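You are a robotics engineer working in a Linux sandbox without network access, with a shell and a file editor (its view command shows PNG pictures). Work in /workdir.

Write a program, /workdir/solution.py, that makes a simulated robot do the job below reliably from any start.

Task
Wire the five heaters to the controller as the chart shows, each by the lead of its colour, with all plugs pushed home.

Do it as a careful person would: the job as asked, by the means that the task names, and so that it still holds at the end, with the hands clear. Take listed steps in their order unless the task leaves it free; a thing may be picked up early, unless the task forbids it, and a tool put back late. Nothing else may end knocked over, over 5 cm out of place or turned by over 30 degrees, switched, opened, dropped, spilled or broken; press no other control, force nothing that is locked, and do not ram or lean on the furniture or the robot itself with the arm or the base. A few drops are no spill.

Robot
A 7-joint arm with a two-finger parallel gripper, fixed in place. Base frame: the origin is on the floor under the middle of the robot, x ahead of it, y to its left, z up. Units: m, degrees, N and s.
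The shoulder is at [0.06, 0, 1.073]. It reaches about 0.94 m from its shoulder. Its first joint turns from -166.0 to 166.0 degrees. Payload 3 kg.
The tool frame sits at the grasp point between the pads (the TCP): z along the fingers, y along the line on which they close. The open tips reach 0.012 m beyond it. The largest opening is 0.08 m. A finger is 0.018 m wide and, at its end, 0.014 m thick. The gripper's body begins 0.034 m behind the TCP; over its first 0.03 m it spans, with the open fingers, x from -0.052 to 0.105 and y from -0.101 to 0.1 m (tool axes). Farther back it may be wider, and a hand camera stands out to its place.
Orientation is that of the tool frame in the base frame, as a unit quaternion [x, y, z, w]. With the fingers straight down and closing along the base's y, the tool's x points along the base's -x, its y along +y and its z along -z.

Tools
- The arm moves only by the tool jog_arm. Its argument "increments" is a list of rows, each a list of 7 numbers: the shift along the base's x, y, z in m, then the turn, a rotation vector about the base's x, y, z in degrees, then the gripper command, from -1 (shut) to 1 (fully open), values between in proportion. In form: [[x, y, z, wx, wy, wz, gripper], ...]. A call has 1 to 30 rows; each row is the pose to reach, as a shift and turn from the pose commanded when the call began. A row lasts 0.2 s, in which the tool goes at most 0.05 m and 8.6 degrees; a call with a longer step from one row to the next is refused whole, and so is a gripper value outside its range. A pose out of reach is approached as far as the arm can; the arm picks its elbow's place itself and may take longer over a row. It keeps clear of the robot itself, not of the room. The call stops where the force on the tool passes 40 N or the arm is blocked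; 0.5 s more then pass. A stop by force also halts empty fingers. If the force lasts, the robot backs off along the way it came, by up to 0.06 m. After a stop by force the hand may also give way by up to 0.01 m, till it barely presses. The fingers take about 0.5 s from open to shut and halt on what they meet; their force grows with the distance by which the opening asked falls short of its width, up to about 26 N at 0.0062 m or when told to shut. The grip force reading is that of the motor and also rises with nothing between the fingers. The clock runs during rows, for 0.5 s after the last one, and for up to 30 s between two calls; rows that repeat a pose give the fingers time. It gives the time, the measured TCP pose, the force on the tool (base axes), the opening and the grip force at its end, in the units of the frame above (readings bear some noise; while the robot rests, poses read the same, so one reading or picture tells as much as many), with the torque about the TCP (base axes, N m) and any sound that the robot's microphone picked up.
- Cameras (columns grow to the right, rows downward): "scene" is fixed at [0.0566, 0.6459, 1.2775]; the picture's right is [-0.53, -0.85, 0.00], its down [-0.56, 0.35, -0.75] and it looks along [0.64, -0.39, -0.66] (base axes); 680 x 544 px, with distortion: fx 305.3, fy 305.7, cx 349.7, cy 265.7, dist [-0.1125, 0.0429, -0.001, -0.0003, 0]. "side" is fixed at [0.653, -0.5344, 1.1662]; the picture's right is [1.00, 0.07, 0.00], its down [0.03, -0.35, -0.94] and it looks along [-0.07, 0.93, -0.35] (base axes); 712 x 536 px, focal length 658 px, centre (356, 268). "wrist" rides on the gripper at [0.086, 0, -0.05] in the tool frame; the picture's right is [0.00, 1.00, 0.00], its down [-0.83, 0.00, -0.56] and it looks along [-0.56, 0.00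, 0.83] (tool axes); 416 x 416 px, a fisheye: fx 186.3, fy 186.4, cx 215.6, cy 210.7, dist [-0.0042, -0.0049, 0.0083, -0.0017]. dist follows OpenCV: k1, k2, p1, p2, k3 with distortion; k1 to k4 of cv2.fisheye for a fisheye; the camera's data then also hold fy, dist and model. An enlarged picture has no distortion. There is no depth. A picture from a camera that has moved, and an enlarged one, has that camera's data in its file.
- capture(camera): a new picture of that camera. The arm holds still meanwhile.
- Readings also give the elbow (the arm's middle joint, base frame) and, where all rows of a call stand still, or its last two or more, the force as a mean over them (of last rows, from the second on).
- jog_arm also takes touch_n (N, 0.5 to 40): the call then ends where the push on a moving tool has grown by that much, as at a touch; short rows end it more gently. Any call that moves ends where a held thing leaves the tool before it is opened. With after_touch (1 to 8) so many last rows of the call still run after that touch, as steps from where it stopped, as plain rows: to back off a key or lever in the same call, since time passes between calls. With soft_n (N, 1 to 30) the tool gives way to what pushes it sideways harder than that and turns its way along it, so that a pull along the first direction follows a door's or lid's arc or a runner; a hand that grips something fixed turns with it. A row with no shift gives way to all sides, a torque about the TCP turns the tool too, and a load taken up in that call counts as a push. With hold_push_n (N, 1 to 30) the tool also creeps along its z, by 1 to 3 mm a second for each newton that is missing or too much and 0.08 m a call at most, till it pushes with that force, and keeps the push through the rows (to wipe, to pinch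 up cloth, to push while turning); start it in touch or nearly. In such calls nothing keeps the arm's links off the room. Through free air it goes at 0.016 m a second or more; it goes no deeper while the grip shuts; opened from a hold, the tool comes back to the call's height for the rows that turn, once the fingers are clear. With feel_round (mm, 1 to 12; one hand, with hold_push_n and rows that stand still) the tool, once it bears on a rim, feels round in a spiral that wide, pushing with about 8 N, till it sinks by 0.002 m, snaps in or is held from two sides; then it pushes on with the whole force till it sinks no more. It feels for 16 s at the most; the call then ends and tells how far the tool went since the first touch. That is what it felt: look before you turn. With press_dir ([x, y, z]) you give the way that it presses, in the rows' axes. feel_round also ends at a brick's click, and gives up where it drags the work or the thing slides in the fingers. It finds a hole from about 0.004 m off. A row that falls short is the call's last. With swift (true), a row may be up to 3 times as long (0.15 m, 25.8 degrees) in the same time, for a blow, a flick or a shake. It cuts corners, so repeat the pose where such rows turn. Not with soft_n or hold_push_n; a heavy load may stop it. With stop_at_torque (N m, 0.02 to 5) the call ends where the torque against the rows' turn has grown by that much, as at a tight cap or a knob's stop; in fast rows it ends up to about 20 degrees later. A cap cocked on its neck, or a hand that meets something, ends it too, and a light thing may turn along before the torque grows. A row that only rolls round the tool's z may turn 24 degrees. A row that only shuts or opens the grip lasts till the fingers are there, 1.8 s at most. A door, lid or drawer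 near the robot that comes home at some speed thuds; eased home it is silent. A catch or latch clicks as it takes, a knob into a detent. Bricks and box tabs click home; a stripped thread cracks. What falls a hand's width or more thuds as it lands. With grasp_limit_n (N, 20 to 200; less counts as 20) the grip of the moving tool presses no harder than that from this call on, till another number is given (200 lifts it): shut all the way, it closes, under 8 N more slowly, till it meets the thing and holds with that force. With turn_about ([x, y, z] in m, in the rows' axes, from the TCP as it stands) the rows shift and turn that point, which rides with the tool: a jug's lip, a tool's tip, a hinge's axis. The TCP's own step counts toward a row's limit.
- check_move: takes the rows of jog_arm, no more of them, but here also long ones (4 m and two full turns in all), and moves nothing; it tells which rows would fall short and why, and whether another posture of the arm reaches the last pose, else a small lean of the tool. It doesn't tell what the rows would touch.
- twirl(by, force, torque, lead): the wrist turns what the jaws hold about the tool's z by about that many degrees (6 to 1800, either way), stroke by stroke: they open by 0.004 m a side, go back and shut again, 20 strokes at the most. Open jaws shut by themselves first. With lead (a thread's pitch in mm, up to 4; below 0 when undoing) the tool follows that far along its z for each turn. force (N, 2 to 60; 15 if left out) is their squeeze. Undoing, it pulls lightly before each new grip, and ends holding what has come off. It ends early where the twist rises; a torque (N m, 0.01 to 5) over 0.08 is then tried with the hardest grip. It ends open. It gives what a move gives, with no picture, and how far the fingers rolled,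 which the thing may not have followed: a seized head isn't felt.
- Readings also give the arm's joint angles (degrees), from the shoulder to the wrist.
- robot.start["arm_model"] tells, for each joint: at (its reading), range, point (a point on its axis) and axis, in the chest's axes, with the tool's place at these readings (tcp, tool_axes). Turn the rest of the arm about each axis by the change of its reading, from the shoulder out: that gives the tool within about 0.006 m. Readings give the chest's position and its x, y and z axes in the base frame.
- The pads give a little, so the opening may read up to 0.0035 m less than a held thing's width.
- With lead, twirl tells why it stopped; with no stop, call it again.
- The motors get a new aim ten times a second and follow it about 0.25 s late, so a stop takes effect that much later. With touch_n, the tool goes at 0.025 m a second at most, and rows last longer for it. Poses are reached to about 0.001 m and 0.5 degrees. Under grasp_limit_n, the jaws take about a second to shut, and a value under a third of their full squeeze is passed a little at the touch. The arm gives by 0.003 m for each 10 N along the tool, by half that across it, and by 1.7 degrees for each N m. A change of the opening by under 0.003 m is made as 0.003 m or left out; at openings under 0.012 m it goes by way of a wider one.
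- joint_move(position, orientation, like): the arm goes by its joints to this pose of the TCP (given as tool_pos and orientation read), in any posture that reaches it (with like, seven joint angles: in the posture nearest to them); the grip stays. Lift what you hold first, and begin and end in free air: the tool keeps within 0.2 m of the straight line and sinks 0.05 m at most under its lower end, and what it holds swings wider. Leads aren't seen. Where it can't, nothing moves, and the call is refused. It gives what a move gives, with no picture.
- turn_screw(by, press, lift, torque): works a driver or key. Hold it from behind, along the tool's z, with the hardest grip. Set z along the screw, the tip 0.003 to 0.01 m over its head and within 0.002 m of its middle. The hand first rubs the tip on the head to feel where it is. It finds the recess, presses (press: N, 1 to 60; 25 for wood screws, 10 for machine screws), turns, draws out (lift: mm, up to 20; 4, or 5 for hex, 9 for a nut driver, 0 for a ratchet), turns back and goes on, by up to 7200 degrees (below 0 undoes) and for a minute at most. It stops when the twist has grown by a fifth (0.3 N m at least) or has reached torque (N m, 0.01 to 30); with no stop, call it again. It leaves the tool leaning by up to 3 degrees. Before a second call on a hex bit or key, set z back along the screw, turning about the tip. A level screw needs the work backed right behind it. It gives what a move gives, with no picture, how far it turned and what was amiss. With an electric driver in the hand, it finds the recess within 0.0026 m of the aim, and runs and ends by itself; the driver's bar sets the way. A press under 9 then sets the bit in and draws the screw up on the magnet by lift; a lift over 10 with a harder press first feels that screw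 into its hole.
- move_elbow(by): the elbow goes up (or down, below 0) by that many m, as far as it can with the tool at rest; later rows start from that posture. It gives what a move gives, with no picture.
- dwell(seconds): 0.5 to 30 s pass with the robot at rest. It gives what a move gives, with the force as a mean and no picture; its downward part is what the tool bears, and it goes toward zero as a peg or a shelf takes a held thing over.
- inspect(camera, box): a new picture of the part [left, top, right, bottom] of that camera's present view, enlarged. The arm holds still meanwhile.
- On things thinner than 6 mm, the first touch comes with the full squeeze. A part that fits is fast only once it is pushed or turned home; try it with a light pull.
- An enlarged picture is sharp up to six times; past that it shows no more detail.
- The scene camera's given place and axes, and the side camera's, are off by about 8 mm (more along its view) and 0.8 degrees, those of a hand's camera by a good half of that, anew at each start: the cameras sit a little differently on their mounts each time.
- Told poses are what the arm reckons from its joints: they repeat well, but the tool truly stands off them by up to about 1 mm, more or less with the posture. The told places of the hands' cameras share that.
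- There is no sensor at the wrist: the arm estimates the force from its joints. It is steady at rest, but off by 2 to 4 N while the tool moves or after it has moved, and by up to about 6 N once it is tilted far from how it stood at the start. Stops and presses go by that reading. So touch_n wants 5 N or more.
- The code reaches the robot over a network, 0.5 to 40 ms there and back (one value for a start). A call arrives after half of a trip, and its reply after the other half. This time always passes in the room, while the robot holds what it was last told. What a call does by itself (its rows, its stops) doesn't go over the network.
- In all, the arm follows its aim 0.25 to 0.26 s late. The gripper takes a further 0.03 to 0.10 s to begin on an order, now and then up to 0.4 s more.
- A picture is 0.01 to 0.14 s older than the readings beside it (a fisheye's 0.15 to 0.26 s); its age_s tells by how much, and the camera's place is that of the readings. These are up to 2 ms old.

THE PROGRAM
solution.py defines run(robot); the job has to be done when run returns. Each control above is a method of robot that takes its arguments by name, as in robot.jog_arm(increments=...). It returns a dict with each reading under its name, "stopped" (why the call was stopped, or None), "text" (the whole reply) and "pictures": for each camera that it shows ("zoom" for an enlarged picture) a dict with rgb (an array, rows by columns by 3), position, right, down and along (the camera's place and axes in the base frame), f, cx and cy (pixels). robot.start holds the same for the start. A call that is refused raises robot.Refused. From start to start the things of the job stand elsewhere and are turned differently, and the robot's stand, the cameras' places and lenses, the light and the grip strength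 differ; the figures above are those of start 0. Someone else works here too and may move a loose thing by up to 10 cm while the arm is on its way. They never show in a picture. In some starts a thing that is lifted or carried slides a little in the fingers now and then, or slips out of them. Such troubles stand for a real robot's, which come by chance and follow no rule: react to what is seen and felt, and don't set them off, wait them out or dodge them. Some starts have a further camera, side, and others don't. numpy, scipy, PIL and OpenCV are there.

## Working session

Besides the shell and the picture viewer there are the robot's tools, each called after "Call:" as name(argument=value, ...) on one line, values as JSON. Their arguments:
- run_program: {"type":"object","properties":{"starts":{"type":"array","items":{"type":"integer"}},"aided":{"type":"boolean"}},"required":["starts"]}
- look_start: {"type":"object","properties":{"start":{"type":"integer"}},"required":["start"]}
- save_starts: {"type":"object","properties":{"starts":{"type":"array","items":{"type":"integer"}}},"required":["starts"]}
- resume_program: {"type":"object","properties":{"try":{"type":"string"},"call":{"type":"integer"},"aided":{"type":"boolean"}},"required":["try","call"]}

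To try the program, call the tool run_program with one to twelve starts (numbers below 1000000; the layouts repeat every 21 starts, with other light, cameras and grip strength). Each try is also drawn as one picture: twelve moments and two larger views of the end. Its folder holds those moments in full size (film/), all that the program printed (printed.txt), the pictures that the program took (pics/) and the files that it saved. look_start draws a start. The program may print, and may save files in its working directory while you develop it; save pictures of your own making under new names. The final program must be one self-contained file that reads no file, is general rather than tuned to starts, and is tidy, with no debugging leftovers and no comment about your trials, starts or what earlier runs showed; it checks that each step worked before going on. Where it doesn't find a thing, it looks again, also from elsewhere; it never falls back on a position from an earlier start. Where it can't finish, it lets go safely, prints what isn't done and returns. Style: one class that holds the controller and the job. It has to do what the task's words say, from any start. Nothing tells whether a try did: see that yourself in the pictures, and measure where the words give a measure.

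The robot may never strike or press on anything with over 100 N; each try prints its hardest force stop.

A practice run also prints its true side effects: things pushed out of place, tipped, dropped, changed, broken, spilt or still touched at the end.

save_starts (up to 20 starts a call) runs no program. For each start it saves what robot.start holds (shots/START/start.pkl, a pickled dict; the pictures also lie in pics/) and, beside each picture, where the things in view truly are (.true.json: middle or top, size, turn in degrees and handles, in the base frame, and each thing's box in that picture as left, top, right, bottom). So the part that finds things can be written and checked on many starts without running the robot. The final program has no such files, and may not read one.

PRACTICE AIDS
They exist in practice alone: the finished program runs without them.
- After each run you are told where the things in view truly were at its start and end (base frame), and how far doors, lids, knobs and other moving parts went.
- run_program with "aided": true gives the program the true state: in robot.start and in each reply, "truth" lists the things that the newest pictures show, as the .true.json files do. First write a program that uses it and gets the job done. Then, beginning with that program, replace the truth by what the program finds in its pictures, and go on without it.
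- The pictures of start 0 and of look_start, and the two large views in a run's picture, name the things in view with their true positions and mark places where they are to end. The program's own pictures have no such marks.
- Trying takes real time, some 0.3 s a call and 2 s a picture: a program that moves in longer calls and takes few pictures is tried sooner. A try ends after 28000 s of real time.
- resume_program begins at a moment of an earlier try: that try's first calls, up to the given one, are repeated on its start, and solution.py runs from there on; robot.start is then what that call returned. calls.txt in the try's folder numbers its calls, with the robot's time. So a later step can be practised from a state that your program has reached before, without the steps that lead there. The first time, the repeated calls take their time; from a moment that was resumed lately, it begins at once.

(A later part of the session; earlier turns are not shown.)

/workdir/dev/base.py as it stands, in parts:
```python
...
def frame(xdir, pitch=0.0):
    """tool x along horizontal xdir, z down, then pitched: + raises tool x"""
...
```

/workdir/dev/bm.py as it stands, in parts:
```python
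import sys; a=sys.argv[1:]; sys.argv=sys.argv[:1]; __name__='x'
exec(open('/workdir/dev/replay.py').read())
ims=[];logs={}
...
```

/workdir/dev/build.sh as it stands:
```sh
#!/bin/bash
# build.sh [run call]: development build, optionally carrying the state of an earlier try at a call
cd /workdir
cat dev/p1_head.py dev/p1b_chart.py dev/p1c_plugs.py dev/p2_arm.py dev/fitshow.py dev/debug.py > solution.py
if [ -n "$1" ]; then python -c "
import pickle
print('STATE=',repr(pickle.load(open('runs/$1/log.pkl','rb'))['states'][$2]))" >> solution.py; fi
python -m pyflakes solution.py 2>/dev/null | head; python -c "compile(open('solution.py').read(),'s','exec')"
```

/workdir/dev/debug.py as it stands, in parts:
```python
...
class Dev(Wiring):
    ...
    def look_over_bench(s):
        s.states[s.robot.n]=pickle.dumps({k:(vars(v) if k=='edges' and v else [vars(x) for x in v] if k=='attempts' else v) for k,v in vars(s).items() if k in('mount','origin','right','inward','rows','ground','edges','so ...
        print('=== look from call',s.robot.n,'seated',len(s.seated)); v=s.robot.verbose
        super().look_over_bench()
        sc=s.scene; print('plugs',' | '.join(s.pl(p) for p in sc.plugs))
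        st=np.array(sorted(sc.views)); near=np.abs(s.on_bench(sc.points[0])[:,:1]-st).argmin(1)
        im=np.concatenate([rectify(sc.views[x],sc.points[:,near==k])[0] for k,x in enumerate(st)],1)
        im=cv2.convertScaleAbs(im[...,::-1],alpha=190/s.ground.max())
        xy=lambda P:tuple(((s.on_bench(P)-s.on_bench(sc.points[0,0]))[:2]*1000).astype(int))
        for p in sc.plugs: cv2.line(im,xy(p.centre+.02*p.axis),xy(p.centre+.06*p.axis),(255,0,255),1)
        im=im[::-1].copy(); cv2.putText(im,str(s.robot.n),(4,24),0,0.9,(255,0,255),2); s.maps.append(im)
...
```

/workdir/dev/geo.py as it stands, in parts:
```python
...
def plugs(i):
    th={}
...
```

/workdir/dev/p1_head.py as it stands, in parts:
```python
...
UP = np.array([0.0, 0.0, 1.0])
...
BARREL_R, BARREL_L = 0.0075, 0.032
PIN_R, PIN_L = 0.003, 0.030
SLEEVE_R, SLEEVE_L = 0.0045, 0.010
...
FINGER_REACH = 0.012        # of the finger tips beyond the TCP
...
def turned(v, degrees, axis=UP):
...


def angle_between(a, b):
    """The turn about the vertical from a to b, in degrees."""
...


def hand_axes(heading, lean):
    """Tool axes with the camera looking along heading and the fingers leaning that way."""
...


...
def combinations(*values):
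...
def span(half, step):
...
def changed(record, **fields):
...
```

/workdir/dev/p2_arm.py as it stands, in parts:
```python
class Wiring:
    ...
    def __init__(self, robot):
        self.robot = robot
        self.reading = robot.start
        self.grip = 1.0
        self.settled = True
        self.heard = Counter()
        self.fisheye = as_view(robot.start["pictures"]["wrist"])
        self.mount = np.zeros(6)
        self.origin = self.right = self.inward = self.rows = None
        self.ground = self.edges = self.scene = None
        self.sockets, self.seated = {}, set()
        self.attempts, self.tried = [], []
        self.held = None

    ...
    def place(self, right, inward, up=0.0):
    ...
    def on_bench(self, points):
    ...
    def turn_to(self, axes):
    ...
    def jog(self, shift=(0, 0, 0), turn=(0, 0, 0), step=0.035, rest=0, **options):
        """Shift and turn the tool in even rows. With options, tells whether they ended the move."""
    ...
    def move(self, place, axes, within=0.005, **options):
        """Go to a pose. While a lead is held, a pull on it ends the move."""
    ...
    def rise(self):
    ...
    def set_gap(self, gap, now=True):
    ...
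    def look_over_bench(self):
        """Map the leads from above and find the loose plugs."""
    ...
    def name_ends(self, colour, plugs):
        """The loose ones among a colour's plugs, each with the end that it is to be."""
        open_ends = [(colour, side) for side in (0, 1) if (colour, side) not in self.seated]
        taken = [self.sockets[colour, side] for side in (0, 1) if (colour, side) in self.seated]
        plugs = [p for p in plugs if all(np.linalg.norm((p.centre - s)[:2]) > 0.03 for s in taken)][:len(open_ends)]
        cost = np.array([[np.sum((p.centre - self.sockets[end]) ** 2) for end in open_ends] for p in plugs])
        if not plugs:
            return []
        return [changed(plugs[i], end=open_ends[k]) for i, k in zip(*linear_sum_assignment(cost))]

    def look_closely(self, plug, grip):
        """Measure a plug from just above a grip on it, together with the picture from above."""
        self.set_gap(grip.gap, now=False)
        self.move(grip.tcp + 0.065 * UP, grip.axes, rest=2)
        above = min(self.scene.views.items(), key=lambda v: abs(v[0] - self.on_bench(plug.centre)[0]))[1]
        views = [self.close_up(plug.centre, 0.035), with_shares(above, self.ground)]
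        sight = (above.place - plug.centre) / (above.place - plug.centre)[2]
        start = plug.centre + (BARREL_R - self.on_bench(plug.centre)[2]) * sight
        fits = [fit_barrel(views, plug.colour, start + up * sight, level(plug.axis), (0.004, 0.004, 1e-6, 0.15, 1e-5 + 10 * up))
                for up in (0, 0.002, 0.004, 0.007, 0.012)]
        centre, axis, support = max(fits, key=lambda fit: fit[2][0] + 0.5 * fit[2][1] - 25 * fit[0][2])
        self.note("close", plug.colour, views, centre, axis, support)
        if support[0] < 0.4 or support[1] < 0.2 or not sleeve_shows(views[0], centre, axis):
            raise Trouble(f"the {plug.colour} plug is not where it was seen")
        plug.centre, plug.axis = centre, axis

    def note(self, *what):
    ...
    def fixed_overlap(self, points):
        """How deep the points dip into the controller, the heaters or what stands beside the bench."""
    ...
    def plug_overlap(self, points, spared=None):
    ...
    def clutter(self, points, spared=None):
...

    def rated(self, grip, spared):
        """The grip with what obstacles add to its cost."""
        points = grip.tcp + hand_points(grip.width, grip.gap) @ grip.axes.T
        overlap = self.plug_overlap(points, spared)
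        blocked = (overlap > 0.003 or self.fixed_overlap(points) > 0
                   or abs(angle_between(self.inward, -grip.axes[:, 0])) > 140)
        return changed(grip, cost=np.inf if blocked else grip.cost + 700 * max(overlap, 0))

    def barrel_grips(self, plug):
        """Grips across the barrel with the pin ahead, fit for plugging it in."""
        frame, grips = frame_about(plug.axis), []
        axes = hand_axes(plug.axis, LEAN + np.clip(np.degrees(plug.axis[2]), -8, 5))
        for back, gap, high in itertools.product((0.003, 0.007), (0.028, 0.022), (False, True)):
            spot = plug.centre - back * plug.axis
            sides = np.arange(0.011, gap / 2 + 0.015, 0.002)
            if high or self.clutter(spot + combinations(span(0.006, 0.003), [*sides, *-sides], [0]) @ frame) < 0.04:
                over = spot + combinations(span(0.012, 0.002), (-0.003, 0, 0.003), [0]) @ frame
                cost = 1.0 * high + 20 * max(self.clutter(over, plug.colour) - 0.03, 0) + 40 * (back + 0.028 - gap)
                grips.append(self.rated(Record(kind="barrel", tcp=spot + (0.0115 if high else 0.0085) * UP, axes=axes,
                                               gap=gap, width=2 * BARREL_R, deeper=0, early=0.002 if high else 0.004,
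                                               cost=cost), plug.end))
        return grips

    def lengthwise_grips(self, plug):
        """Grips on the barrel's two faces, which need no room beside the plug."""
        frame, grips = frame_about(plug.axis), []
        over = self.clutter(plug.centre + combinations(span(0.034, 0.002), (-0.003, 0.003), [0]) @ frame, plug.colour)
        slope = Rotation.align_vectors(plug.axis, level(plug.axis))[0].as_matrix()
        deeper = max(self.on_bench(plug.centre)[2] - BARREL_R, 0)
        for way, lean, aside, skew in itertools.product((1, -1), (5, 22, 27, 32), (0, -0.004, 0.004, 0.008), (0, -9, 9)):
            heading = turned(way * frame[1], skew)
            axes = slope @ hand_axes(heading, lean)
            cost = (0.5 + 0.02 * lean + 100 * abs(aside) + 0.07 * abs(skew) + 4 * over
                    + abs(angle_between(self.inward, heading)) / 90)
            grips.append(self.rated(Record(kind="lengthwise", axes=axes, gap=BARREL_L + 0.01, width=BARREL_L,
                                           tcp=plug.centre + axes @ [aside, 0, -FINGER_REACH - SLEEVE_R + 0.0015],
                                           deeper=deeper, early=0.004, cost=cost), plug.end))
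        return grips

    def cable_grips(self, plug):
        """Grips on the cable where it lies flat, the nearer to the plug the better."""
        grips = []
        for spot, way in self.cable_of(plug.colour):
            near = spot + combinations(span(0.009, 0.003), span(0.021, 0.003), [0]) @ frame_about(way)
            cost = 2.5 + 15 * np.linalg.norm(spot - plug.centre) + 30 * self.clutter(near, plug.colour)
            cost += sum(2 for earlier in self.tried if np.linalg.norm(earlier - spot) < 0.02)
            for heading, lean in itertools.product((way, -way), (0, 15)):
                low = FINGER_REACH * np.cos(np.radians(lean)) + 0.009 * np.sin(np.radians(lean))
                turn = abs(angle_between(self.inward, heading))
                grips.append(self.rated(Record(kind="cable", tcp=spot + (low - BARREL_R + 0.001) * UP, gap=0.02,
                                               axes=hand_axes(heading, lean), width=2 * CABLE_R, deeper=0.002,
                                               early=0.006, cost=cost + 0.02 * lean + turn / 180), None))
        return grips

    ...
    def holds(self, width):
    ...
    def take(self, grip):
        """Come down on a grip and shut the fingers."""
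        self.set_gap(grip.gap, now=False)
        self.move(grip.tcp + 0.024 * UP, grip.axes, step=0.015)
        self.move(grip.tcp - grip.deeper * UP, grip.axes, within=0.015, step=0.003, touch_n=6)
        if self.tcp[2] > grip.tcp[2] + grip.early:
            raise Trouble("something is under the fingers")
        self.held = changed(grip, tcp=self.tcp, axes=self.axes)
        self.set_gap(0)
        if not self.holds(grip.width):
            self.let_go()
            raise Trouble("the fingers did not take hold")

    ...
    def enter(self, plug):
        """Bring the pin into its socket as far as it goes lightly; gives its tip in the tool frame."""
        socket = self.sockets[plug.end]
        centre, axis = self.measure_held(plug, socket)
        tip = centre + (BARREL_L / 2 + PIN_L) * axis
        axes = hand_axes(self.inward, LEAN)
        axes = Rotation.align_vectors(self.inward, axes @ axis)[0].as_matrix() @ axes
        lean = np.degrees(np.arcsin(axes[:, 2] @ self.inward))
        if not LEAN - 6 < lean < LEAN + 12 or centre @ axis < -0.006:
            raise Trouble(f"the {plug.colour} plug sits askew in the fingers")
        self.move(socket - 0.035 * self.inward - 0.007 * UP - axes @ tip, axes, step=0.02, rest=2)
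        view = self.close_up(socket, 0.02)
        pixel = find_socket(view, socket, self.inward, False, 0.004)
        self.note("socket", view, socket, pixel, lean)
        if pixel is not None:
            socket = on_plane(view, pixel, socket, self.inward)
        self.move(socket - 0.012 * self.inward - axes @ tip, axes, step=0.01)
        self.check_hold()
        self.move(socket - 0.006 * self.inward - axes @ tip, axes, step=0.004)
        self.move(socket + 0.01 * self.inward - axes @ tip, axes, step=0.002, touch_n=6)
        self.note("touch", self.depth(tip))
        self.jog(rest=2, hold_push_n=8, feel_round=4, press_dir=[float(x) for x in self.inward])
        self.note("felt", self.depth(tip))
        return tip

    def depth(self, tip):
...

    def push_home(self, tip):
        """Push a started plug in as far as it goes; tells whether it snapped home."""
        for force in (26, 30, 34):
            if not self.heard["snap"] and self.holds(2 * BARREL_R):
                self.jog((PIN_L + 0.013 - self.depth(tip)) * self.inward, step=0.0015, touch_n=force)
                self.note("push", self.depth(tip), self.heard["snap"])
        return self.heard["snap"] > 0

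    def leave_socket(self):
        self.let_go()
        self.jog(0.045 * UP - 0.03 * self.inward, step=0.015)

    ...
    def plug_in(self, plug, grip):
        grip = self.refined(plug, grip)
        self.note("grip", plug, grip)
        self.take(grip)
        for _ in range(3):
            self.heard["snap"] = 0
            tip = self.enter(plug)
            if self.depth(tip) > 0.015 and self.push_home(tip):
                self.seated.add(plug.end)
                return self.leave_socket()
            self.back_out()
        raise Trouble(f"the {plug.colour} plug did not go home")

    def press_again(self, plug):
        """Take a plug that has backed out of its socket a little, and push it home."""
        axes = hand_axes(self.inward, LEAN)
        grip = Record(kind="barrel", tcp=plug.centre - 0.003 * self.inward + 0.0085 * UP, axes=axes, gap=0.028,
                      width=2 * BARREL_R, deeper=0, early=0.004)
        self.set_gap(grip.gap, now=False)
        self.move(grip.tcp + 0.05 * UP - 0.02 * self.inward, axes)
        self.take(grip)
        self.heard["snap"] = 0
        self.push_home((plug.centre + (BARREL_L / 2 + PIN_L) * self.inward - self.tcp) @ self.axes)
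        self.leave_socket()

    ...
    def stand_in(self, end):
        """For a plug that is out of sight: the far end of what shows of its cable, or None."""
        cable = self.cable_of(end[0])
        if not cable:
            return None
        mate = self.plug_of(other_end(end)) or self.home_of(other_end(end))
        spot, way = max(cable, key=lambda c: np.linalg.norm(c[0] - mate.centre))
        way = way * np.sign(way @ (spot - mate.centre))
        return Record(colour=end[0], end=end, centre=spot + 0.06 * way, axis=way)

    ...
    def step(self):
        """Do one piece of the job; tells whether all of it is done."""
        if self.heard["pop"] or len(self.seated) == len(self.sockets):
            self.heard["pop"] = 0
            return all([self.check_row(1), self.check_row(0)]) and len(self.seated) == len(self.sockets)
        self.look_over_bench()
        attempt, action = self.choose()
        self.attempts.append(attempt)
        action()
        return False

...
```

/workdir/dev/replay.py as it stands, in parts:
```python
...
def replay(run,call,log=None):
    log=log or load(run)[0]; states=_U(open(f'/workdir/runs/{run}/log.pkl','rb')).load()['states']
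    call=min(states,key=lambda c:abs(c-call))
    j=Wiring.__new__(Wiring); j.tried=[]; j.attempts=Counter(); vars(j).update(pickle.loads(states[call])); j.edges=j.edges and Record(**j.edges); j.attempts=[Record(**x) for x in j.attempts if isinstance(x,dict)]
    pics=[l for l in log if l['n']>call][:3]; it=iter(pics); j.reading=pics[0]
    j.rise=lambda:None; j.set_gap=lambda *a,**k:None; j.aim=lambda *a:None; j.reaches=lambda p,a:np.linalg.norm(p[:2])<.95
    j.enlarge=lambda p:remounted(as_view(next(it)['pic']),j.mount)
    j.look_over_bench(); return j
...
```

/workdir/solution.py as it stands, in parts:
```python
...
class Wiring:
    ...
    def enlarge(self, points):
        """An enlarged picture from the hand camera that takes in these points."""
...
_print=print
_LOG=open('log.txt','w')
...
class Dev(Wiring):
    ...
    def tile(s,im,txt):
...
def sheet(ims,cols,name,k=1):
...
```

Call:
resume_program(try="015_start14", call=236, aided=true)

```text
start 14: the program ran to its end; ended at 431 s after 21 calls; force stops 0; side effects: none; picture: runs/020_start14/film.png
truly, at the start (base frame, m): red lead middle [0.509, 0.176, 0.733]; red plug middle [0.304, 0.386, 0.737], turned -136.0 degrees; red plug middle [0.717, -0.032, 0.737], turned 45.0 degrees; yellow lead middle [0.623, 0.281, 0.733]; yellow plug middle [0.402, 0.474, 0.737], turned -135.0 degrees; yellow plug middle [0.846, 0.089, 0.737], turned -140.0 degrees; blue lead middle [0.565, 0.07, 0.733]; blue plug middle [0.348, 0.268, 0.737], turned 49.0 degrees; blue plug middle [0.782, -0.129, 0.737], turned 50.0 degrees; green lead middle [0.721, 0.157, 0.733]; green plug middle [0.52, 0.372, 0.742], turned 58.0 degrees; green plug middle [0.926, -0.053, 0.737], turned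 -137.0 degrees; black lead middle [0.677, 0.112, 0.733]; black plug middle [0.462, 0.313, 0.737], turned -133.0 degrees; black plug middle [0.894, -0.087, 0.737], turned 48.0 degrees; scrap tray middle [0.141, 0.505, 0.745], turned -45.0 degrees
truly, at the end (base frame, m): red lead middle [0.559, 0.212, 0.742]; red plug middle [0.513, 0.436, 0.766], turned -42.0 degrees; red plug middle [0.777, 0.172, 0.76], turned 136.0 degrees; yellow lead middle [0.621, 0.238, 0.738]; yellow plug middle [0.549, 0.4, 0.766], turned 127.0 degrees; yellow plug middle [0.836, 0.083, 0.738], turned -133.0 degrees; blue lead middle [0.556, 0.178, 0.742]; blue plug middle [0.584, 0.365, 0.766], turned 48.0 degrees; blue plug middle [0.736, 0.213, 0.76], turned 138.0 degrees; green lead middle [0.706, 0.134, 0.737]; green plug middle [0.619, 0.33, 0.766], turned -43.0 degrees; green plug middle [0.916, -0.044, 0.738], turned -143.0 degrees; black lead middle [0.682, 0.093, 0.737]; black plug middle [0.655, 0.294, 0.766], turned 134.0 degrees; black plug middle [0.89, -0.086, 0.738], turned -145.0 degrees; yellow sample cup middle [1.03, -0.214, 0.751], turned -45.0 degrees
red plug [-100.9   -4.4   37.7]
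red plug [272.4  -4.5  31.7]
yellow plug [-50.   -4.4  37.7]
yellow plug [377.1 -25.7   9.7]
top [366.3 -24.2   7.5] two [367.2 -26.9   7.5]
0.065 [367.1 -26.6   7.5] [0.91]; 0.065 [367.1 -27.2   8. ] [0.92]; 
0.045 [366.8 -26.2   7.5] [0.91]; 0.045 [366.8 -27.    8. ] [0.91]; 
0.024 [367.  -26.8   7.5] [0.82]; 0.024 [367.1 -27.1   7.6] [0.82]; 
table [360.3 -75.   16.1] [23.2, 58.9, -23.8, 85.4, 64.7, 36.0, -87.4]
real 16 cpu 2 seated 7 []
```

View /workdir/runs/018_start14/tiles.jpg

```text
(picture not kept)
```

```bash
cd /workdir; awk '/look from call 596/,/look from call 631/' runs/015_start18/log.txt | grep -v '^   #' | cut -c1-150; python - <<'E'
p='/workdir/dev/p2_arm.py'; s=open(p).read()
def rep(a,b,cnt=1):
    global s
    assert s.count(a)>=1,a
    s=s.replace(a,b)
def between(a,b,new):
    global s
    i=s.index(a); k=s.index(b,i); s=s[:i]+new+s[k:]
rep("        self.ground = self.edges = self.scene = None\n","        self.ground = self.edges = self.scene = self.reach = None\n")
rep('''    def look_closely(self''','''    def feel_bench(self):
        """Touch a bare spot of the bench: how far the finger tips reach, by the camera's heights."""
        patch = combinations(span(0.021, 0.003), span(0.021, 0.003), [0])
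        spots = [self.place(right, inward) for right, inward in combinations(np.arange(0.1, 0.4, 0.02), np.arange(-0.2, -0.1, 0.01))]
        spot = min(spots, key=lambda spot: self.clutter(spot + patch) + (self.plug_overlap(spot + patch) > 0))
        self.reach = FINGER_REACH
        self.set_gap(0, now=False)
        self.move(spot + 0.04 * UP, hand_axes(self.inward, 0))
        self.move(spot + 0.02 * UP, self.axes, step=0.01)
        if self.jog(-0.016 * UP, step=0.002, touch_n=5) and abs(self.on_bench(self.tcp)[2] - FINGER_REACH) < 0.004:
            self.reach = self.on_bench(self.tcp)[2]
        self.note("reach", round(self.reach, 4), self.clutter(spot + patch))
        self.rise()

    def look_closely(self''')
between("        deeper = max(self.on_bench(plug.centre)[2]","        return grips\n\n    def cable_grips",'''        raised = self.on_bench(plug.centre)[2] - BARREL_R
        for way, lean, aside, skew in itertools.product((1, -1), (5, 18, 22, 27, 31), (-0.003, 0, 0.004, 0.007), (0, -8, 8)):
            heading = turned(way * frame[1], skew)
            axes = slope @ hand_axes(heading, lean)
            # A leaning finger that touches the pin rolls the plug away, so it stays a little higher.
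            tip, best_aside = (SLEEVE_R + 0.0002, -0.002) if lean > 10 else (PIN_R + 0.0005, 0)
            cost = (0.5 + 0.02 * lean + 100 * abs(aside - best_aside) + 0.08 * abs(skew) + 4 * over
                    + abs(angle_between(self.inward, heading)) / 90)
            grips.append(self.rated(Record(kind="lengthwise", axes=axes, gap=BARREL_L + 0.01, width=BARREL_L,
                                           tcp=plug.centre + axes @ [aside, 0, -self.reach - tip],
                                           deeper=raised / 2, early=0.004, cost=cost), plug.end))
''')
rep("low = FINGER_REACH * np.cos","low = self.reach * np.cos")
rep('''        self.move(grip.tcp - grip.deeper * UP, grip.axes, within=0.015, step=0.003, touch_n=6)
''','''        touched = self.jog(grip.tcp - grip.deeper * UP - self.tcp, self.turn_to(grip.axes), step=0.003, touch_n=6)
''')
rep('''        self.held = changed(grip, tcp=self.tcp, axes=self.axes)
        self.set_gap(0)
''','''        if touched:
            self.jog(0.0007 * UP)
        self.held = changed(grip, tcp=self.tcp, axes=self.axes)
        self.set_gap(0)
''')
between("    def push_home(self","    def leave_socket",'''    def push_home(self):
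        """Push a started plug in, with a fresh grip further back where it stalls; tells whether it snapped home."""
        for force in (26, 30, 34):
            if force > 26:
                self.set_gap(0.022)
                self.jog(min(-0.03 - self.on_bench(self.tcp)[1], 0) * self.inward, step=0.004, touch_n=8)
                self.set_gap(0)
            if not self.holds(2 * BARREL_R):
                return False
            self.jog((-0.005 - self.on_bench(self.tcp)[1]) * self.inward, step=0.0015, touch_n=force)
            self.note("push", self.on_bench(self.tcp)[1], self.heard["snap"])
            if self.heard["snap"]:
                return True
        return False

''')
rep('''            tip = self.enter(plug)
            if self.depth(tip) > 0.015 and self.push_home(tip):''','''            if self.enter(plug) > 0.015 and (self.heard["snap"] or self.push_home()):''')
rep('''gives its tip in the tool frame."""''','''gives its depth."""''')
rep('''        self.note("touch", self.depth(tip))''','''        self.note("touch", self.on_bench(self.tcp + self.axes @ tip)[1])''')
between('''        self.note("felt"''','''    def push_home''','''        self.note("felt", self.on_bench(self.tcp + self.axes @ tip)[1])
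        return self.on_bench(self.tcp + self.axes @ tip)[1]

''')
rep("self.push_home((plug.centre + (BARREL_L / 2 + PIN_L) * self.inward - self.tcp) @ self.axes)","self.push_home()")
rep('''        self.look_over_bench()
        attempt,''','''        self.look_over_bench()
        if self.reach is None:
            self.feel_bench()
        attempt,''')
# a margin for plugs seen only from above
rep('''        blocked = (overlap > 0.003 or self.fixed_overlap(points) > 0
''','''        margin = 0.003 * (grip.kind == "barrel" and not plug.measured) * self.inward
        blocked = (overlap > 0.003 or self.fixed_overlap(points + margin) > 0
''')
rep("def rated(self, grip, spared):","def rated(self, grip, plug):")
rep("overlap = self.plug_overlap(points, spared)\n","overlap = self.plug_overlap(points, None if grip.kind == \"cable\" else plug.end)\n")
rep("cost=cost), plug.end))","cost=cost), plug))"); rep("turn / 180), None))","turn / 180), plug))")
rep("plug.centre, plug.axis = centre, axis","plug.centre, plug.axis, plug.measured = centre, axis, True")
rep("changed(plugs[i], end=open_ends[k])","changed(plugs[i], end=open_ends[k], measured=False)")
rep("centre=spot + 0.06 * way, axis=way)","centre=spot + 0.06 * way, axis=way, measured=False)")
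open(p,'w').write(s)
p='/workdir/dev/debug.py'; s=open(p).read()
rep("'attempts','tried')","'attempts','tried','reach')")
open(p,'w').write(s)
p='/workdir/dev/replay.py'; s=open(p).read()
rep("j.tried=[];","j.tried=[]; j.reach=.012;"); rep("pics=[l for","j.reach=j.reach or .012; pics=[l for")
open(p,'w').write(s)
E
dev/build.sh; python dev/replay.py 015_start14 236 251;  python dev/replay.py 015_start18 259 396; python dev/replay.py 015_start5 115
```

```text
=== look from call 596 seated 9
plugs green1 [504, -137, 7] -70
choose ('plug_in', ('green', 1), 'barrel') cost 0.12 next [('green', 1)]
close 605 green at [ 506.1 -134.5    5.2] yaw -71.1 pitch 2.1 sup [0.65 0.9 ] sleeve True
grip 606 green1 [506, -134, 5] -71 gap 0.028 cost 0.12 up 8.4
held 613 green tool [ 2.7 -0.3  8.3] pitch 65.1 yaw -0.0 sup [0.91] sleeve True
socket 615 [-0.2  0.   0. ] lean 24.9
touch 618 9.9 [446.5 -37.2  38.3]
felt 619 17.7 [447.2 -29.4  38.6]
push 620 18.5 0
push 621 18.7 0
push 622 34.9 0
held 627 green tool [13.4  0.   2.4] pitch 68.2 yaw 0.2 sup [0.89] sleeve True
Trying again: the green plug sits askew in the fingers.
=== look from call 631 seated 9
236 yellow1 [366, -25, 7] -85 | green1 [515, -58, 7] -95 | black1 [527, -108, 7] -95
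    ('yellow', 1) 0 plug_in ('yellow', 1) [inf]
    ('yellow', 1) 1.5 shift_plug ('yellow', 1) [inf, np.float64(1.37), np.float64(6.71)]
    ('yellow', 1) 4 shift_plug ('green', 1) [inf, np.float64(1.4), np.float64(8.15)]
  -> shift_plug ('yellow', 1) lengthwise [366. -28.  24.] 1.37 yellow1 [386, -145, 7] -85 2.5 s
251 yellow1 [358, -6, 7] -85 | green1 [514, -58, 7] -95 | black1 [526, -107, 7] -95
    ('yellow', 1) 0 plug_in ('yellow', 1) [inf]
    ('yellow', 1) 1.5 shift_plug ('yellow', 1) [inf, np.float64(2.27), np.float64(6.33)]
  -> shift_plug ('yellow', 1) lengthwise [359. -20.  18.] 2.27 yellow1 [418, -135, 7] -85 1.4 s
259 red0 [-171, -231, 7] 95 | yellow0 [-198, -139, 7] 100 | yellow1 [347, -20, 7] -60 | green1 [512, -91, 7] -85 | green0 [-43, -20, 7] 80 | blue0 [-75, -210, 7] 90 | black1 [328, -122, 7] -80
    ('green', 0) 0 plug_in ('green', 0) [inf]
    ('green', 0) 1.5 shift_plug ('green', 0) [inf, np.float64(1.8), inf]
    ('yellow', 1) 7 plug_in ('yellow', 1) [inf]
    ('yellow', 1) 8.5 shift_plug ('yellow', 1) [inf, inf, np.float64(9.19)]
    ('yellow', 1) 0.5 shift_plug ('black', 1) [1.12, np.float64(1.11), np.float64(5.28)]
    ('yellow', 1) 4 shift_plug ('black', 1) [1.12, np.float64(1.11), np.float64(5.28)]
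  -> shift_plug ('green', 0) lengthwise [-44. -24.  24.] 1.8 green0 [-43, -145, 7] 80 5.5 s
396 yellow1 [366, -17, 7] -60 | green1 [510, -94, 7] -105 | black1 [322, -115, 7] -75
    ('yellow', 1) 7 plug_in ('yellow', 1) [inf]
    ('yellow', 1) 8.5 shift_plug ('yellow', 1) [inf, inf, np.float64(7.06)]
    ('yellow', 1) 0.5 shift_plug ('black', 1) [0.12, np.float64(0.84), np.float64(5.03)]
    ('yellow', 1) 4 shift_plug ('black', 1) [0.12, np.float64(0.84), np.float64(5.03)]
  -> shift_plug ('black', 1) barrel [ 319. -116.   16.] 0.12 black1 [402, -135, 7] -75 2.9 s
115 red0 [-189, -149, 7] 85 | yellow1 [437, -105, 7] -85 | yellow0 [-130, -110, 7] 90 | green1 [481, -23, 7] -85 | green0 [-87, -25, 7] 85 | blue0 [-73, -245, 7] 95 | black1 [386, -215, 7] -90
    ('green', 0) 0 plug_in ('green', 0) [inf]
    ('green', 0) 1.5 shift_plug ('green', 0) [inf, np.float64(1.51), inf]
    ('yellow', 1) 0 plug_in ('yellow', 1) [inf]
    ('yellow', 1) 1.5 shift_plug ('yellow', 1) [inf, np.float64(0.85), np.float64(3.55)]
  -> shift_plug ('green', 0) lengthwise [-88. -29.  24.] 1.51 green0 [-47, -135, 7] 85 2.4 s
```

```bash
cd /workdir; cat > dev/exp_4.py <<'E'

def _wire(s):
    s.grip=-1.; s.held=Record(kind='barrel',gap=.028,width=.015)
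    c=s.sockets['green',1]-.02*s.inward
    def shot(t):
        im=s.enlarge(c+.03*np.concatenate([np.eye(3),-np.eye(3)])); s.tile(cv2.rotate(cv2.resize(cv2.convertScaleAbs(im.rgb[...,::-1],alpha=1.8),(400,400),interpolation=cv2.INTER_AREA),cv2.ROTATE_180),t)
    shot('a'); _print(s.push_home()); shot('b'); sheet(s.tiles,3,'big.jpg'); _LOG.flush()
    _print(re.sub(r' q\[.*','',open('log.txt').read()))
Dev.wire=_wire
E
dev/build.sh 015_start18 536; cat dev/exp_4.py >> solution.py
```

```text
(no output)
```

Call:
resume_program(try="015_start18", call=559)

```text
start 18: the program ran to its end; ended at 1014 s after 14 calls; force stops 0; side effects: green lead b is still touched; picture: runs/021_start18/film.png
truly, at the start (base frame, m): red lead middle [0.502, 0.184, 0.733]; red plug middle [0.269, 0.354, 0.737], turned 48.0 degrees; red plug middle [0.706, -0.017, 0.737], turned -137.0 degrees; yellow lead middle [0.576, 0.251, 0.733]; yellow plug middle [0.34, 0.42, 0.737], turned -132.0 degrees; yellow plug middle [0.826, 0.106, 0.737], turned -121.0 degrees; blue lead middle [0.58, 0.089, 0.733]; blue plug middle [0.375, 0.291, 0.737], turned -124.0 degrees; blue plug middle [0.789, -0.114, 0.737], turned 47.0 degrees; green lead middle [0.702, 0.155, 0.733]; green plug middle [0.536, 0.394, 0.737], turned 39.0 degrees; green plug middle [0.893, -0.064, 0.737], turned -137.0 degrees; black lead middle [0.607, 0.211, 0.733]; black plug middle [0.433, 0.445, 0.737], turned -131.0 degrees; black plug middle [0.783, -0.024, 0.737], turned 37.0 degrees
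truly, at the end (base frame, m): red lead middle [0.574, 0.209, 0.746]; red plug middle [0.513, 0.435, 0.766], turned -45.0 degrees; red plug middle [0.777, 0.172, 0.76], turned -46.0 degrees; yellow lead middle [0.613, 0.184, 0.747]; yellow plug middle [0.549, 0.4, 0.766], turned 133.0 degrees; yellow plug middle [0.818, 0.131, 0.76], turned 136.0 degrees; blue lead middle [0.613, 0.162, 0.742]; blue plug middle [0.584, 0.365, 0.766], turned -35.0 degrees; blue plug middle [0.736, 0.213, 0.76], turned 136.0 degrees; green lead middle [0.67, 0.12, 0.741]; green plug middle [0.619, 0.33, 0.766], turned -45.0 degrees; green plug middle [0.892, 0.041, 0.76], turned -49.0 degrees; black lead middle [0.639, 0.132, 0.743]; black plug middle [0.655, 0.294, 0.766], turned -45.0 degrees; black plug middle [0.859, 0.09, 0.76], turned -46.0 degrees; yellow sample cup middle [1.03, -0.214, 0.751], turned -45.0 degrees
False
   #2 t1000.2 d[0.0, 23.2, 0.0] w[0, 0, 0] {'touch_n': 26} p[447.2, -27.5, 37.6] F[-1, -3, 1] g0.0139
push 2 -27.5 0
   #3 t1001.9 d[0.0, 0.0, 0.0] w[0, 0, 0]  p[447.7, -26.2, 37.6] F[1, -1, 0] g0.0218
   #4 t1002.6 d[0.0, -3.8, 0.0] w[0, 0, 0] {'touch_n': 8} p[447.2, -30.1, 37.4] F[1, -1, 0] g0.0218
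   #5 t1003.9 d[0.0, 0.0, 0.0] w[0, 0, 0]  p[447.2, -30.1, 37.3] F[1, -1, 0] g0.0139
   #6 t1006.1 d[0.0, 25.1, 0.0] w[0, 0, 0] {'touch_n': 30} p[447.4, -29.6, 37.2] F[0, -5, 0] g0.0139
push 6 -29.6 0
   #7 t1007.8 d[0.0, 0.0, 0.0] w[0, 0, 0]  p[447.2, -29.6, 37.2] F[2, -1, 0] g0.0218
   #8 t1008.5 d[0.0, -0.4, 0.0] w[0, 0, 0] {'touch_n': 8} p[447.0, -29.7, 37.6] F[1, -1, -1] g0.0218
   #9 t1009.8 d[0.0, 0.0, 0.0] w[0, 0, 0]  p[446.9, -29.8, 38.2] F[0, -2, -1] g0.014
   #10 t1012.6 d[0.0, 24.8, 0.0] w[0, 0, 0] {'touch_n': 34} p[447.4, -25.2, 37.1] F[1, 1, 0] g0.014
push 10 -25.2 0

real 29 cpu 2 seated 9 []
```

```bash
cd /workdir; cat > dev/exp_4.py <<'E'

def _wire(s):
    s.grip=-1.; s.robot.verbose=False; B=np.column_stack([s.right,s.inward,UP])
    def rep(t):
        r=s.reading; _print(t,(s.on_bench(s.tcp)*1000).round(1),'F',(r['contact_force']@B).round(1),'T',(r['wrist_torque']@B).round(2),(Rotation.from_matrix(s.axes@hand_axes(s.inward,23).T).as_rotvec(degrees=True)@B).round(1),'SNAP' if s.heard['snap'] else '',(r['stopped'] or '')[:40])
    rep('start'); acc=np.zeros(3)
    for d in [(0,2,0),(0,2,0),(0,0,1),(0,0,-2),(0,0,1),(1,0,0),(-2,0,0),(1,0,0),(0,1,0),(0,0,1),(0,0,-2),(0,0,1),(1,0,0),(-2,0,0),(1,0,0)]:
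        s.jog(B@d/1000,rest=3,step=.01); rep(str(d))
        if s.heard['snap']: break
    _print(s.reading['joint angles'])
Dev.wire=_wire
E
dev/build.sh 015_start18 536; cat dev/exp_4.py >> solution.py
```

```text
(no output)
```

Call:
resume_program(try="015_start18", call=559)

```text
start 18: the program ran to its end; ended at 1018 s after 17 calls; force stops 0; side effects: green lead b is still touched; picture: runs/022_start18/film.png
truly, at the start (base frame, m): red lead middle [0.502, 0.184, 0.733]; red plug middle [0.269, 0.354, 0.737], turned 48.0 degrees; red plug middle [0.706, -0.017, 0.737], turned -137.0 degrees; yellow lead middle [0.576, 0.251, 0.733]; yellow plug middle [0.34, 0.42, 0.737], turned -132.0 degrees; yellow plug middle [0.826, 0.106, 0.737], turned -121.0 degrees; blue lead middle [0.58, 0.089, 0.733]; blue plug middle [0.375, 0.291, 0.737], turned -124.0 degrees; blue plug middle [0.789, -0.114, 0.737], turned 47.0 degrees; green lead middle [0.702, 0.155, 0.733]; green plug middle [0.536, 0.394, 0.737], turned 39.0 degrees; green plug middle [0.893, -0.064, 0.737], turned -137.0 degrees; black lead middle [0.607, 0.211, 0.733]; black plug middle [0.433, 0.445, 0.737], turned -131.0 degrees; black plug middle [0.783, -0.024, 0.737], turned 37.0 degrees
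truly, at the end (base frame, m): red lead middle [0.574, 0.209, 0.746]; red plug middle [0.513, 0.435, 0.766], turned -45.0 degrees; red plug middle [0.777, 0.172, 0.76], turned -46.0 degrees; yellow lead middle [0.613, 0.184, 0.747]; yellow plug middle [0.549, 0.4, 0.766], turned 133.0 degrees; yellow plug middle [0.818, 0.131, 0.76], turned 136.0 degrees; blue lead middle [0.613, 0.162, 0.742]; blue plug middle [0.584, 0.365, 0.766], turned -35.0 degrees; blue plug middle [0.736, 0.213, 0.76], turned 136.0 degrees; green lead middle [0.67, 0.12, 0.741]; green plug middle [0.619, 0.33, 0.766], turned -45.0 degrees; green plug middle [0.893, 0.04, 0.76], turned -45.0 degrees; black lead middle [0.639, 0.132, 0.743]; black plug middle [0.655, 0.294, 0.766], turned -45.0 degrees; black plug middle [0.859, 0.09, 0.76], turned -46.0 degrees; yellow sample cup middle [1.03, -0.214, 0.751], turned -45.0 degrees
start [447.2 -28.2  38. ] F [ 1.3 -1.1  0.6] T [-0.01  0.03  0.22] [0.2 0.3 0.9]  
(0, 2, 0) [447.2 -28.1  38. ] F [-0.9 -5.1  1.7] T [0.01 0.06 0.25] [0.2 0.3 0.9]  
(0, 2, 0) [447.4 -27.9  38. ] F [ -5.3 -13.2   3.4] T [0.04 0.08 0.35] [0.  0.5 1.1]  
(0, 0, 1) [447.4 -27.9  38. ] F [ -5.  -12.9   2. ] T [0.01 0.1  0.33] [0.  0.5 1.1]  
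(0, 0, -2) [447.4 -27.9  37.9] F [ -6.4 -14.3   5. ] T [0.06 0.08 0.37] [0.1 0.4 1.1]  
(0, 0, 1) [447.3 -27.9  37.9] F [ -2.8 -10.7   3. ] T [0.04 0.04 0.3 ] [0.1 0.4 1. ]  
(1, 0, 0) [447.4 -27.9  37.9] F [ -6.4 -12.4   3.6] T [0.06 0.06 0.33] [0.1 0.4 1.1]  
(-2, 0, 0) [447.3 -27.9  37.9] F [ -2.3 -12.2   3.1] T [0.07 0.04 0.3 ] [0.1 0.4 1. ]  
(1, 0, 0) [447.3 -27.9  37.9] F [ -2.8 -10.8   3. ] T [0.04 0.04 0.28] [0.1 0.4 1. ]  
(0, 1, 0) [447.4 -27.8  37.9] F [ -5.1 -15.1   4. ] T [0.06 0.06 0.34] [0.  0.5 1. ]  
(0, 0, 1) [447.4 -27.8  37.9] F [ -4.5 -14.3   2.4] T [0.03 0.06 0.31] [-0.1  0.4  1. ]  
(0, 0, -2) [447.4 -27.7  37.8] F [ -5.7 -15.4   5.7] T [0.   0.04 0.37] [0.1 0.4 1.1]  
(0, 0, 1) [447.4 -27.7  37.8] F [ -5.2 -15.1   4.3] T [-0.01  0.05  0.36] [0.  0.5 1. ]  
(1, 0, 0) [447.6 -27.7  37.8] F [ -9.1 -17.    4.8] T [-0.07  0.08  0.41] [0.  0.5 1.1]  
(-2, 0, 0) [447.4 -27.7  37.7] F [ -2.4 -11.9   3.6] T [-0.02  0.05  0.3 ] [-0.   0.4  0.8]  
(1, 0, 0) [447.4 -27.7  37.7] F [ -5.  -14.9   4.4] T [-0.01  0.07  0.33] [0.  0.5 1. ]  
[-158.1, -82.4, 130.7, 49.6, 79.8, 58.1, -74.8]
real 31 cpu 1 seated 9 []
```

```bash
cd /workdir; cat > dev/exp_4.py <<'E'

def _wire(s):
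    s.grip=-1.; s.robot.verbose=False; B=np.column_stack([s.right,s.inward,UP])
    def rep(t):
        r=s.reading; _print(t,r['clock'],(s.on_bench(s.tcp)*1000).round(1),'F',(r['contact_force']@B).round(1),'T',(r['wrist_torque']@B).round(2),(Rotation.from_matrix(s.axes@hand_axes(s.inward,23).T).as_rotvec(degrees=True)@B).round(1),'SNAP' if s.heard['snap'] else '',(r['stopped'] or '')[:60])
    rep('start')
    def push(**o):
        s.heard['snap']=0
        try: s.jog((-0.005-s.on_bench(s.tcp)[1])*s.inward,step=.0015,**o); rep(str(o))
        except s.robot.Refused as e: _print('refused',e)
    def back():
        if s.heard['snap']: s.jog(-.017*s.inward,step=.002,soft_n=3); rep('back'); s.jog(rest=2, hold_push_n=8, feel_round=4, press_dir=[float(x) for x in s.inward]); rep('felt')
    push(touch_n=26,soft_n=3); back()
    push(touch_n=26); back()
    push(touch_n=26,soft_n=2); back()
    push(touch_n=26); back()
    push(touch_n=26,soft_n=4); back()
    s.heard['snap']=0; s.jog(rest=20,hold_push_n=26,press_dir=[float(x) for x in s.inward]); rep('hold')
Dev.wire=_wire
E
dev/build.sh 015_start18 536; cat dev/exp_4.py >> solution.py
```

```text
(no output)
```

Call:
resume_program(try="015_start18", call=559)

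```text
start 18: the program ran to its end; ended at 1030 s after 10 calls; force stops 1, the hardest at 40 N; side effects: green lead b is still touched; picture: runs/023_start18/film.png
truly, at the start (base frame, m): red lead middle [0.502, 0.184, 0.733]; red plug middle [0.269, 0.354, 0.737], turned 48.0 degrees; red plug middle [0.706, -0.017, 0.737], turned -137.0 degrees; yellow lead middle [0.576, 0.251, 0.733]; yellow plug middle [0.34, 0.42, 0.737], turned -132.0 degrees; yellow plug middle [0.826, 0.106, 0.737], turned -121.0 degrees; blue lead middle [0.58, 0.089, 0.733]; blue plug middle [0.375, 0.291, 0.737], turned -124.0 degrees; blue plug middle [0.789, -0.114, 0.737], turned 47.0 degrees; green lead middle [0.702, 0.155, 0.733]; green plug middle [0.536, 0.394, 0.737], turned 39.0 degrees; green plug middle [0.893, -0.064, 0.737], turned -137.0 degrees; black lead middle [0.607, 0.211, 0.733]; black plug middle [0.433, 0.445, 0.737], turned -131.0 degrees; black plug middle [0.783, -0.024, 0.737], turned 37.0 degrees
truly, at the end (base frame, m): red lead middle [0.574, 0.209, 0.746]; red plug middle [0.513, 0.435, 0.766], turned -45.0 degrees; red plug middle [0.777, 0.172, 0.76], turned -46.0 degrees; yellow lead middle [0.613, 0.184, 0.747]; yellow plug middle [0.549, 0.4, 0.766], turned 133.0 degrees; yellow plug middle [0.818, 0.131, 0.76], turned 136.0 degrees; blue lead middle [0.613, 0.162, 0.742]; blue plug middle [0.584, 0.365, 0.766], turned -35.0 degrees; blue plug middle [0.736, 0.213, 0.76], turned 136.0 degrees; green lead middle [0.672, 0.123, 0.741]; green plug middle [0.619, 0.33, 0.766], turned -45.0 degrees; green plug middle [0.9, 0.048, 0.76], turned -49.0 degrees; black lead middle [0.64, 0.132, 0.743]; black plug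 middle [0.655, 0.294, 0.766], turned -45.0 degrees; black plug middle [0.859, 0.09, 0.76], turned -46.0 degrees; yellow sample cup middle [1.03, -0.214, 0.751], turned -45.0 degrees
start 998.2 [447.2 -28.2  38. ] F [ 1.3 -1.1  0.6] T [-0.01  0.03  0.22] [0.2 0.3 0.9]  
{'touch_n': 26, 'soft_n': 3} 1002.1 [447.  -16.3  38. ] F [ 1.5 -1.9 -2. ] T [0.13 0.04 0.16] [-0.3  0.4  0.4] SNAP stopped in row 16: the force on the tool changed by as much 
back 1004.4 [446.9 -31.5  37.7] F [ 0.4  3.4 -0.2] T [-0.12  0.13  0.3 ] [-0.2  0.4  0.6] SNAP 
felt 1021.3 [447.  -20.6  38.5] F [-0.7 -0.7  0.5] T [-0.06  0.16  0.29] [-0.9  1.3 -0.6] SNAP stopped in row 3: it sank and bears again, or is held from t
{'touch_n': 26} 1023.7 [447.1 -15.8  38. ] F [-3.5 -4.2  1. ] T [-0.14  0.23  0.46] [-1.2  1.5 -0.2]  stopped in row 10: the force on the tool changed by as much 
{'touch_n': 26, 'soft_n': 2} 1025.6 [447.1 -15.6  37.9] F [-1.6 -1.5  0.3] T [-0.16  0.11  0.37] [-1.4  1.4 -0.3]  stopped in row 7: the force on the tool changed by as much a
{'touch_n': 26} 1027.2 [447.5 -15.5  37.7] F [-4.5 -5.9  2.7] T [-0.18  0.19  0.37] [-1.9  1.9  0.1]  stopped in row 5: the force on the tool changed by as much a
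{'touch_n': 26, 'soft_n': 4} 1028.6 [447.5 -15.4  37.6] F [-4.9 -6.1  3.6] T [-0.17  0.08  0.32] [-1.8  2.   0.1]  stopped in row 5: the force on the tool changed by as much a
hold 1030.3 [447.9 -12.3  36.4] F [-9.4 -6.6  4.9] T [-0.16 -0.11  0.25] [-2.1  2.5  0.6]  stopped in row 6: the force on the tool passed its limit at 
real 56 cpu 0 seated 9 []
```

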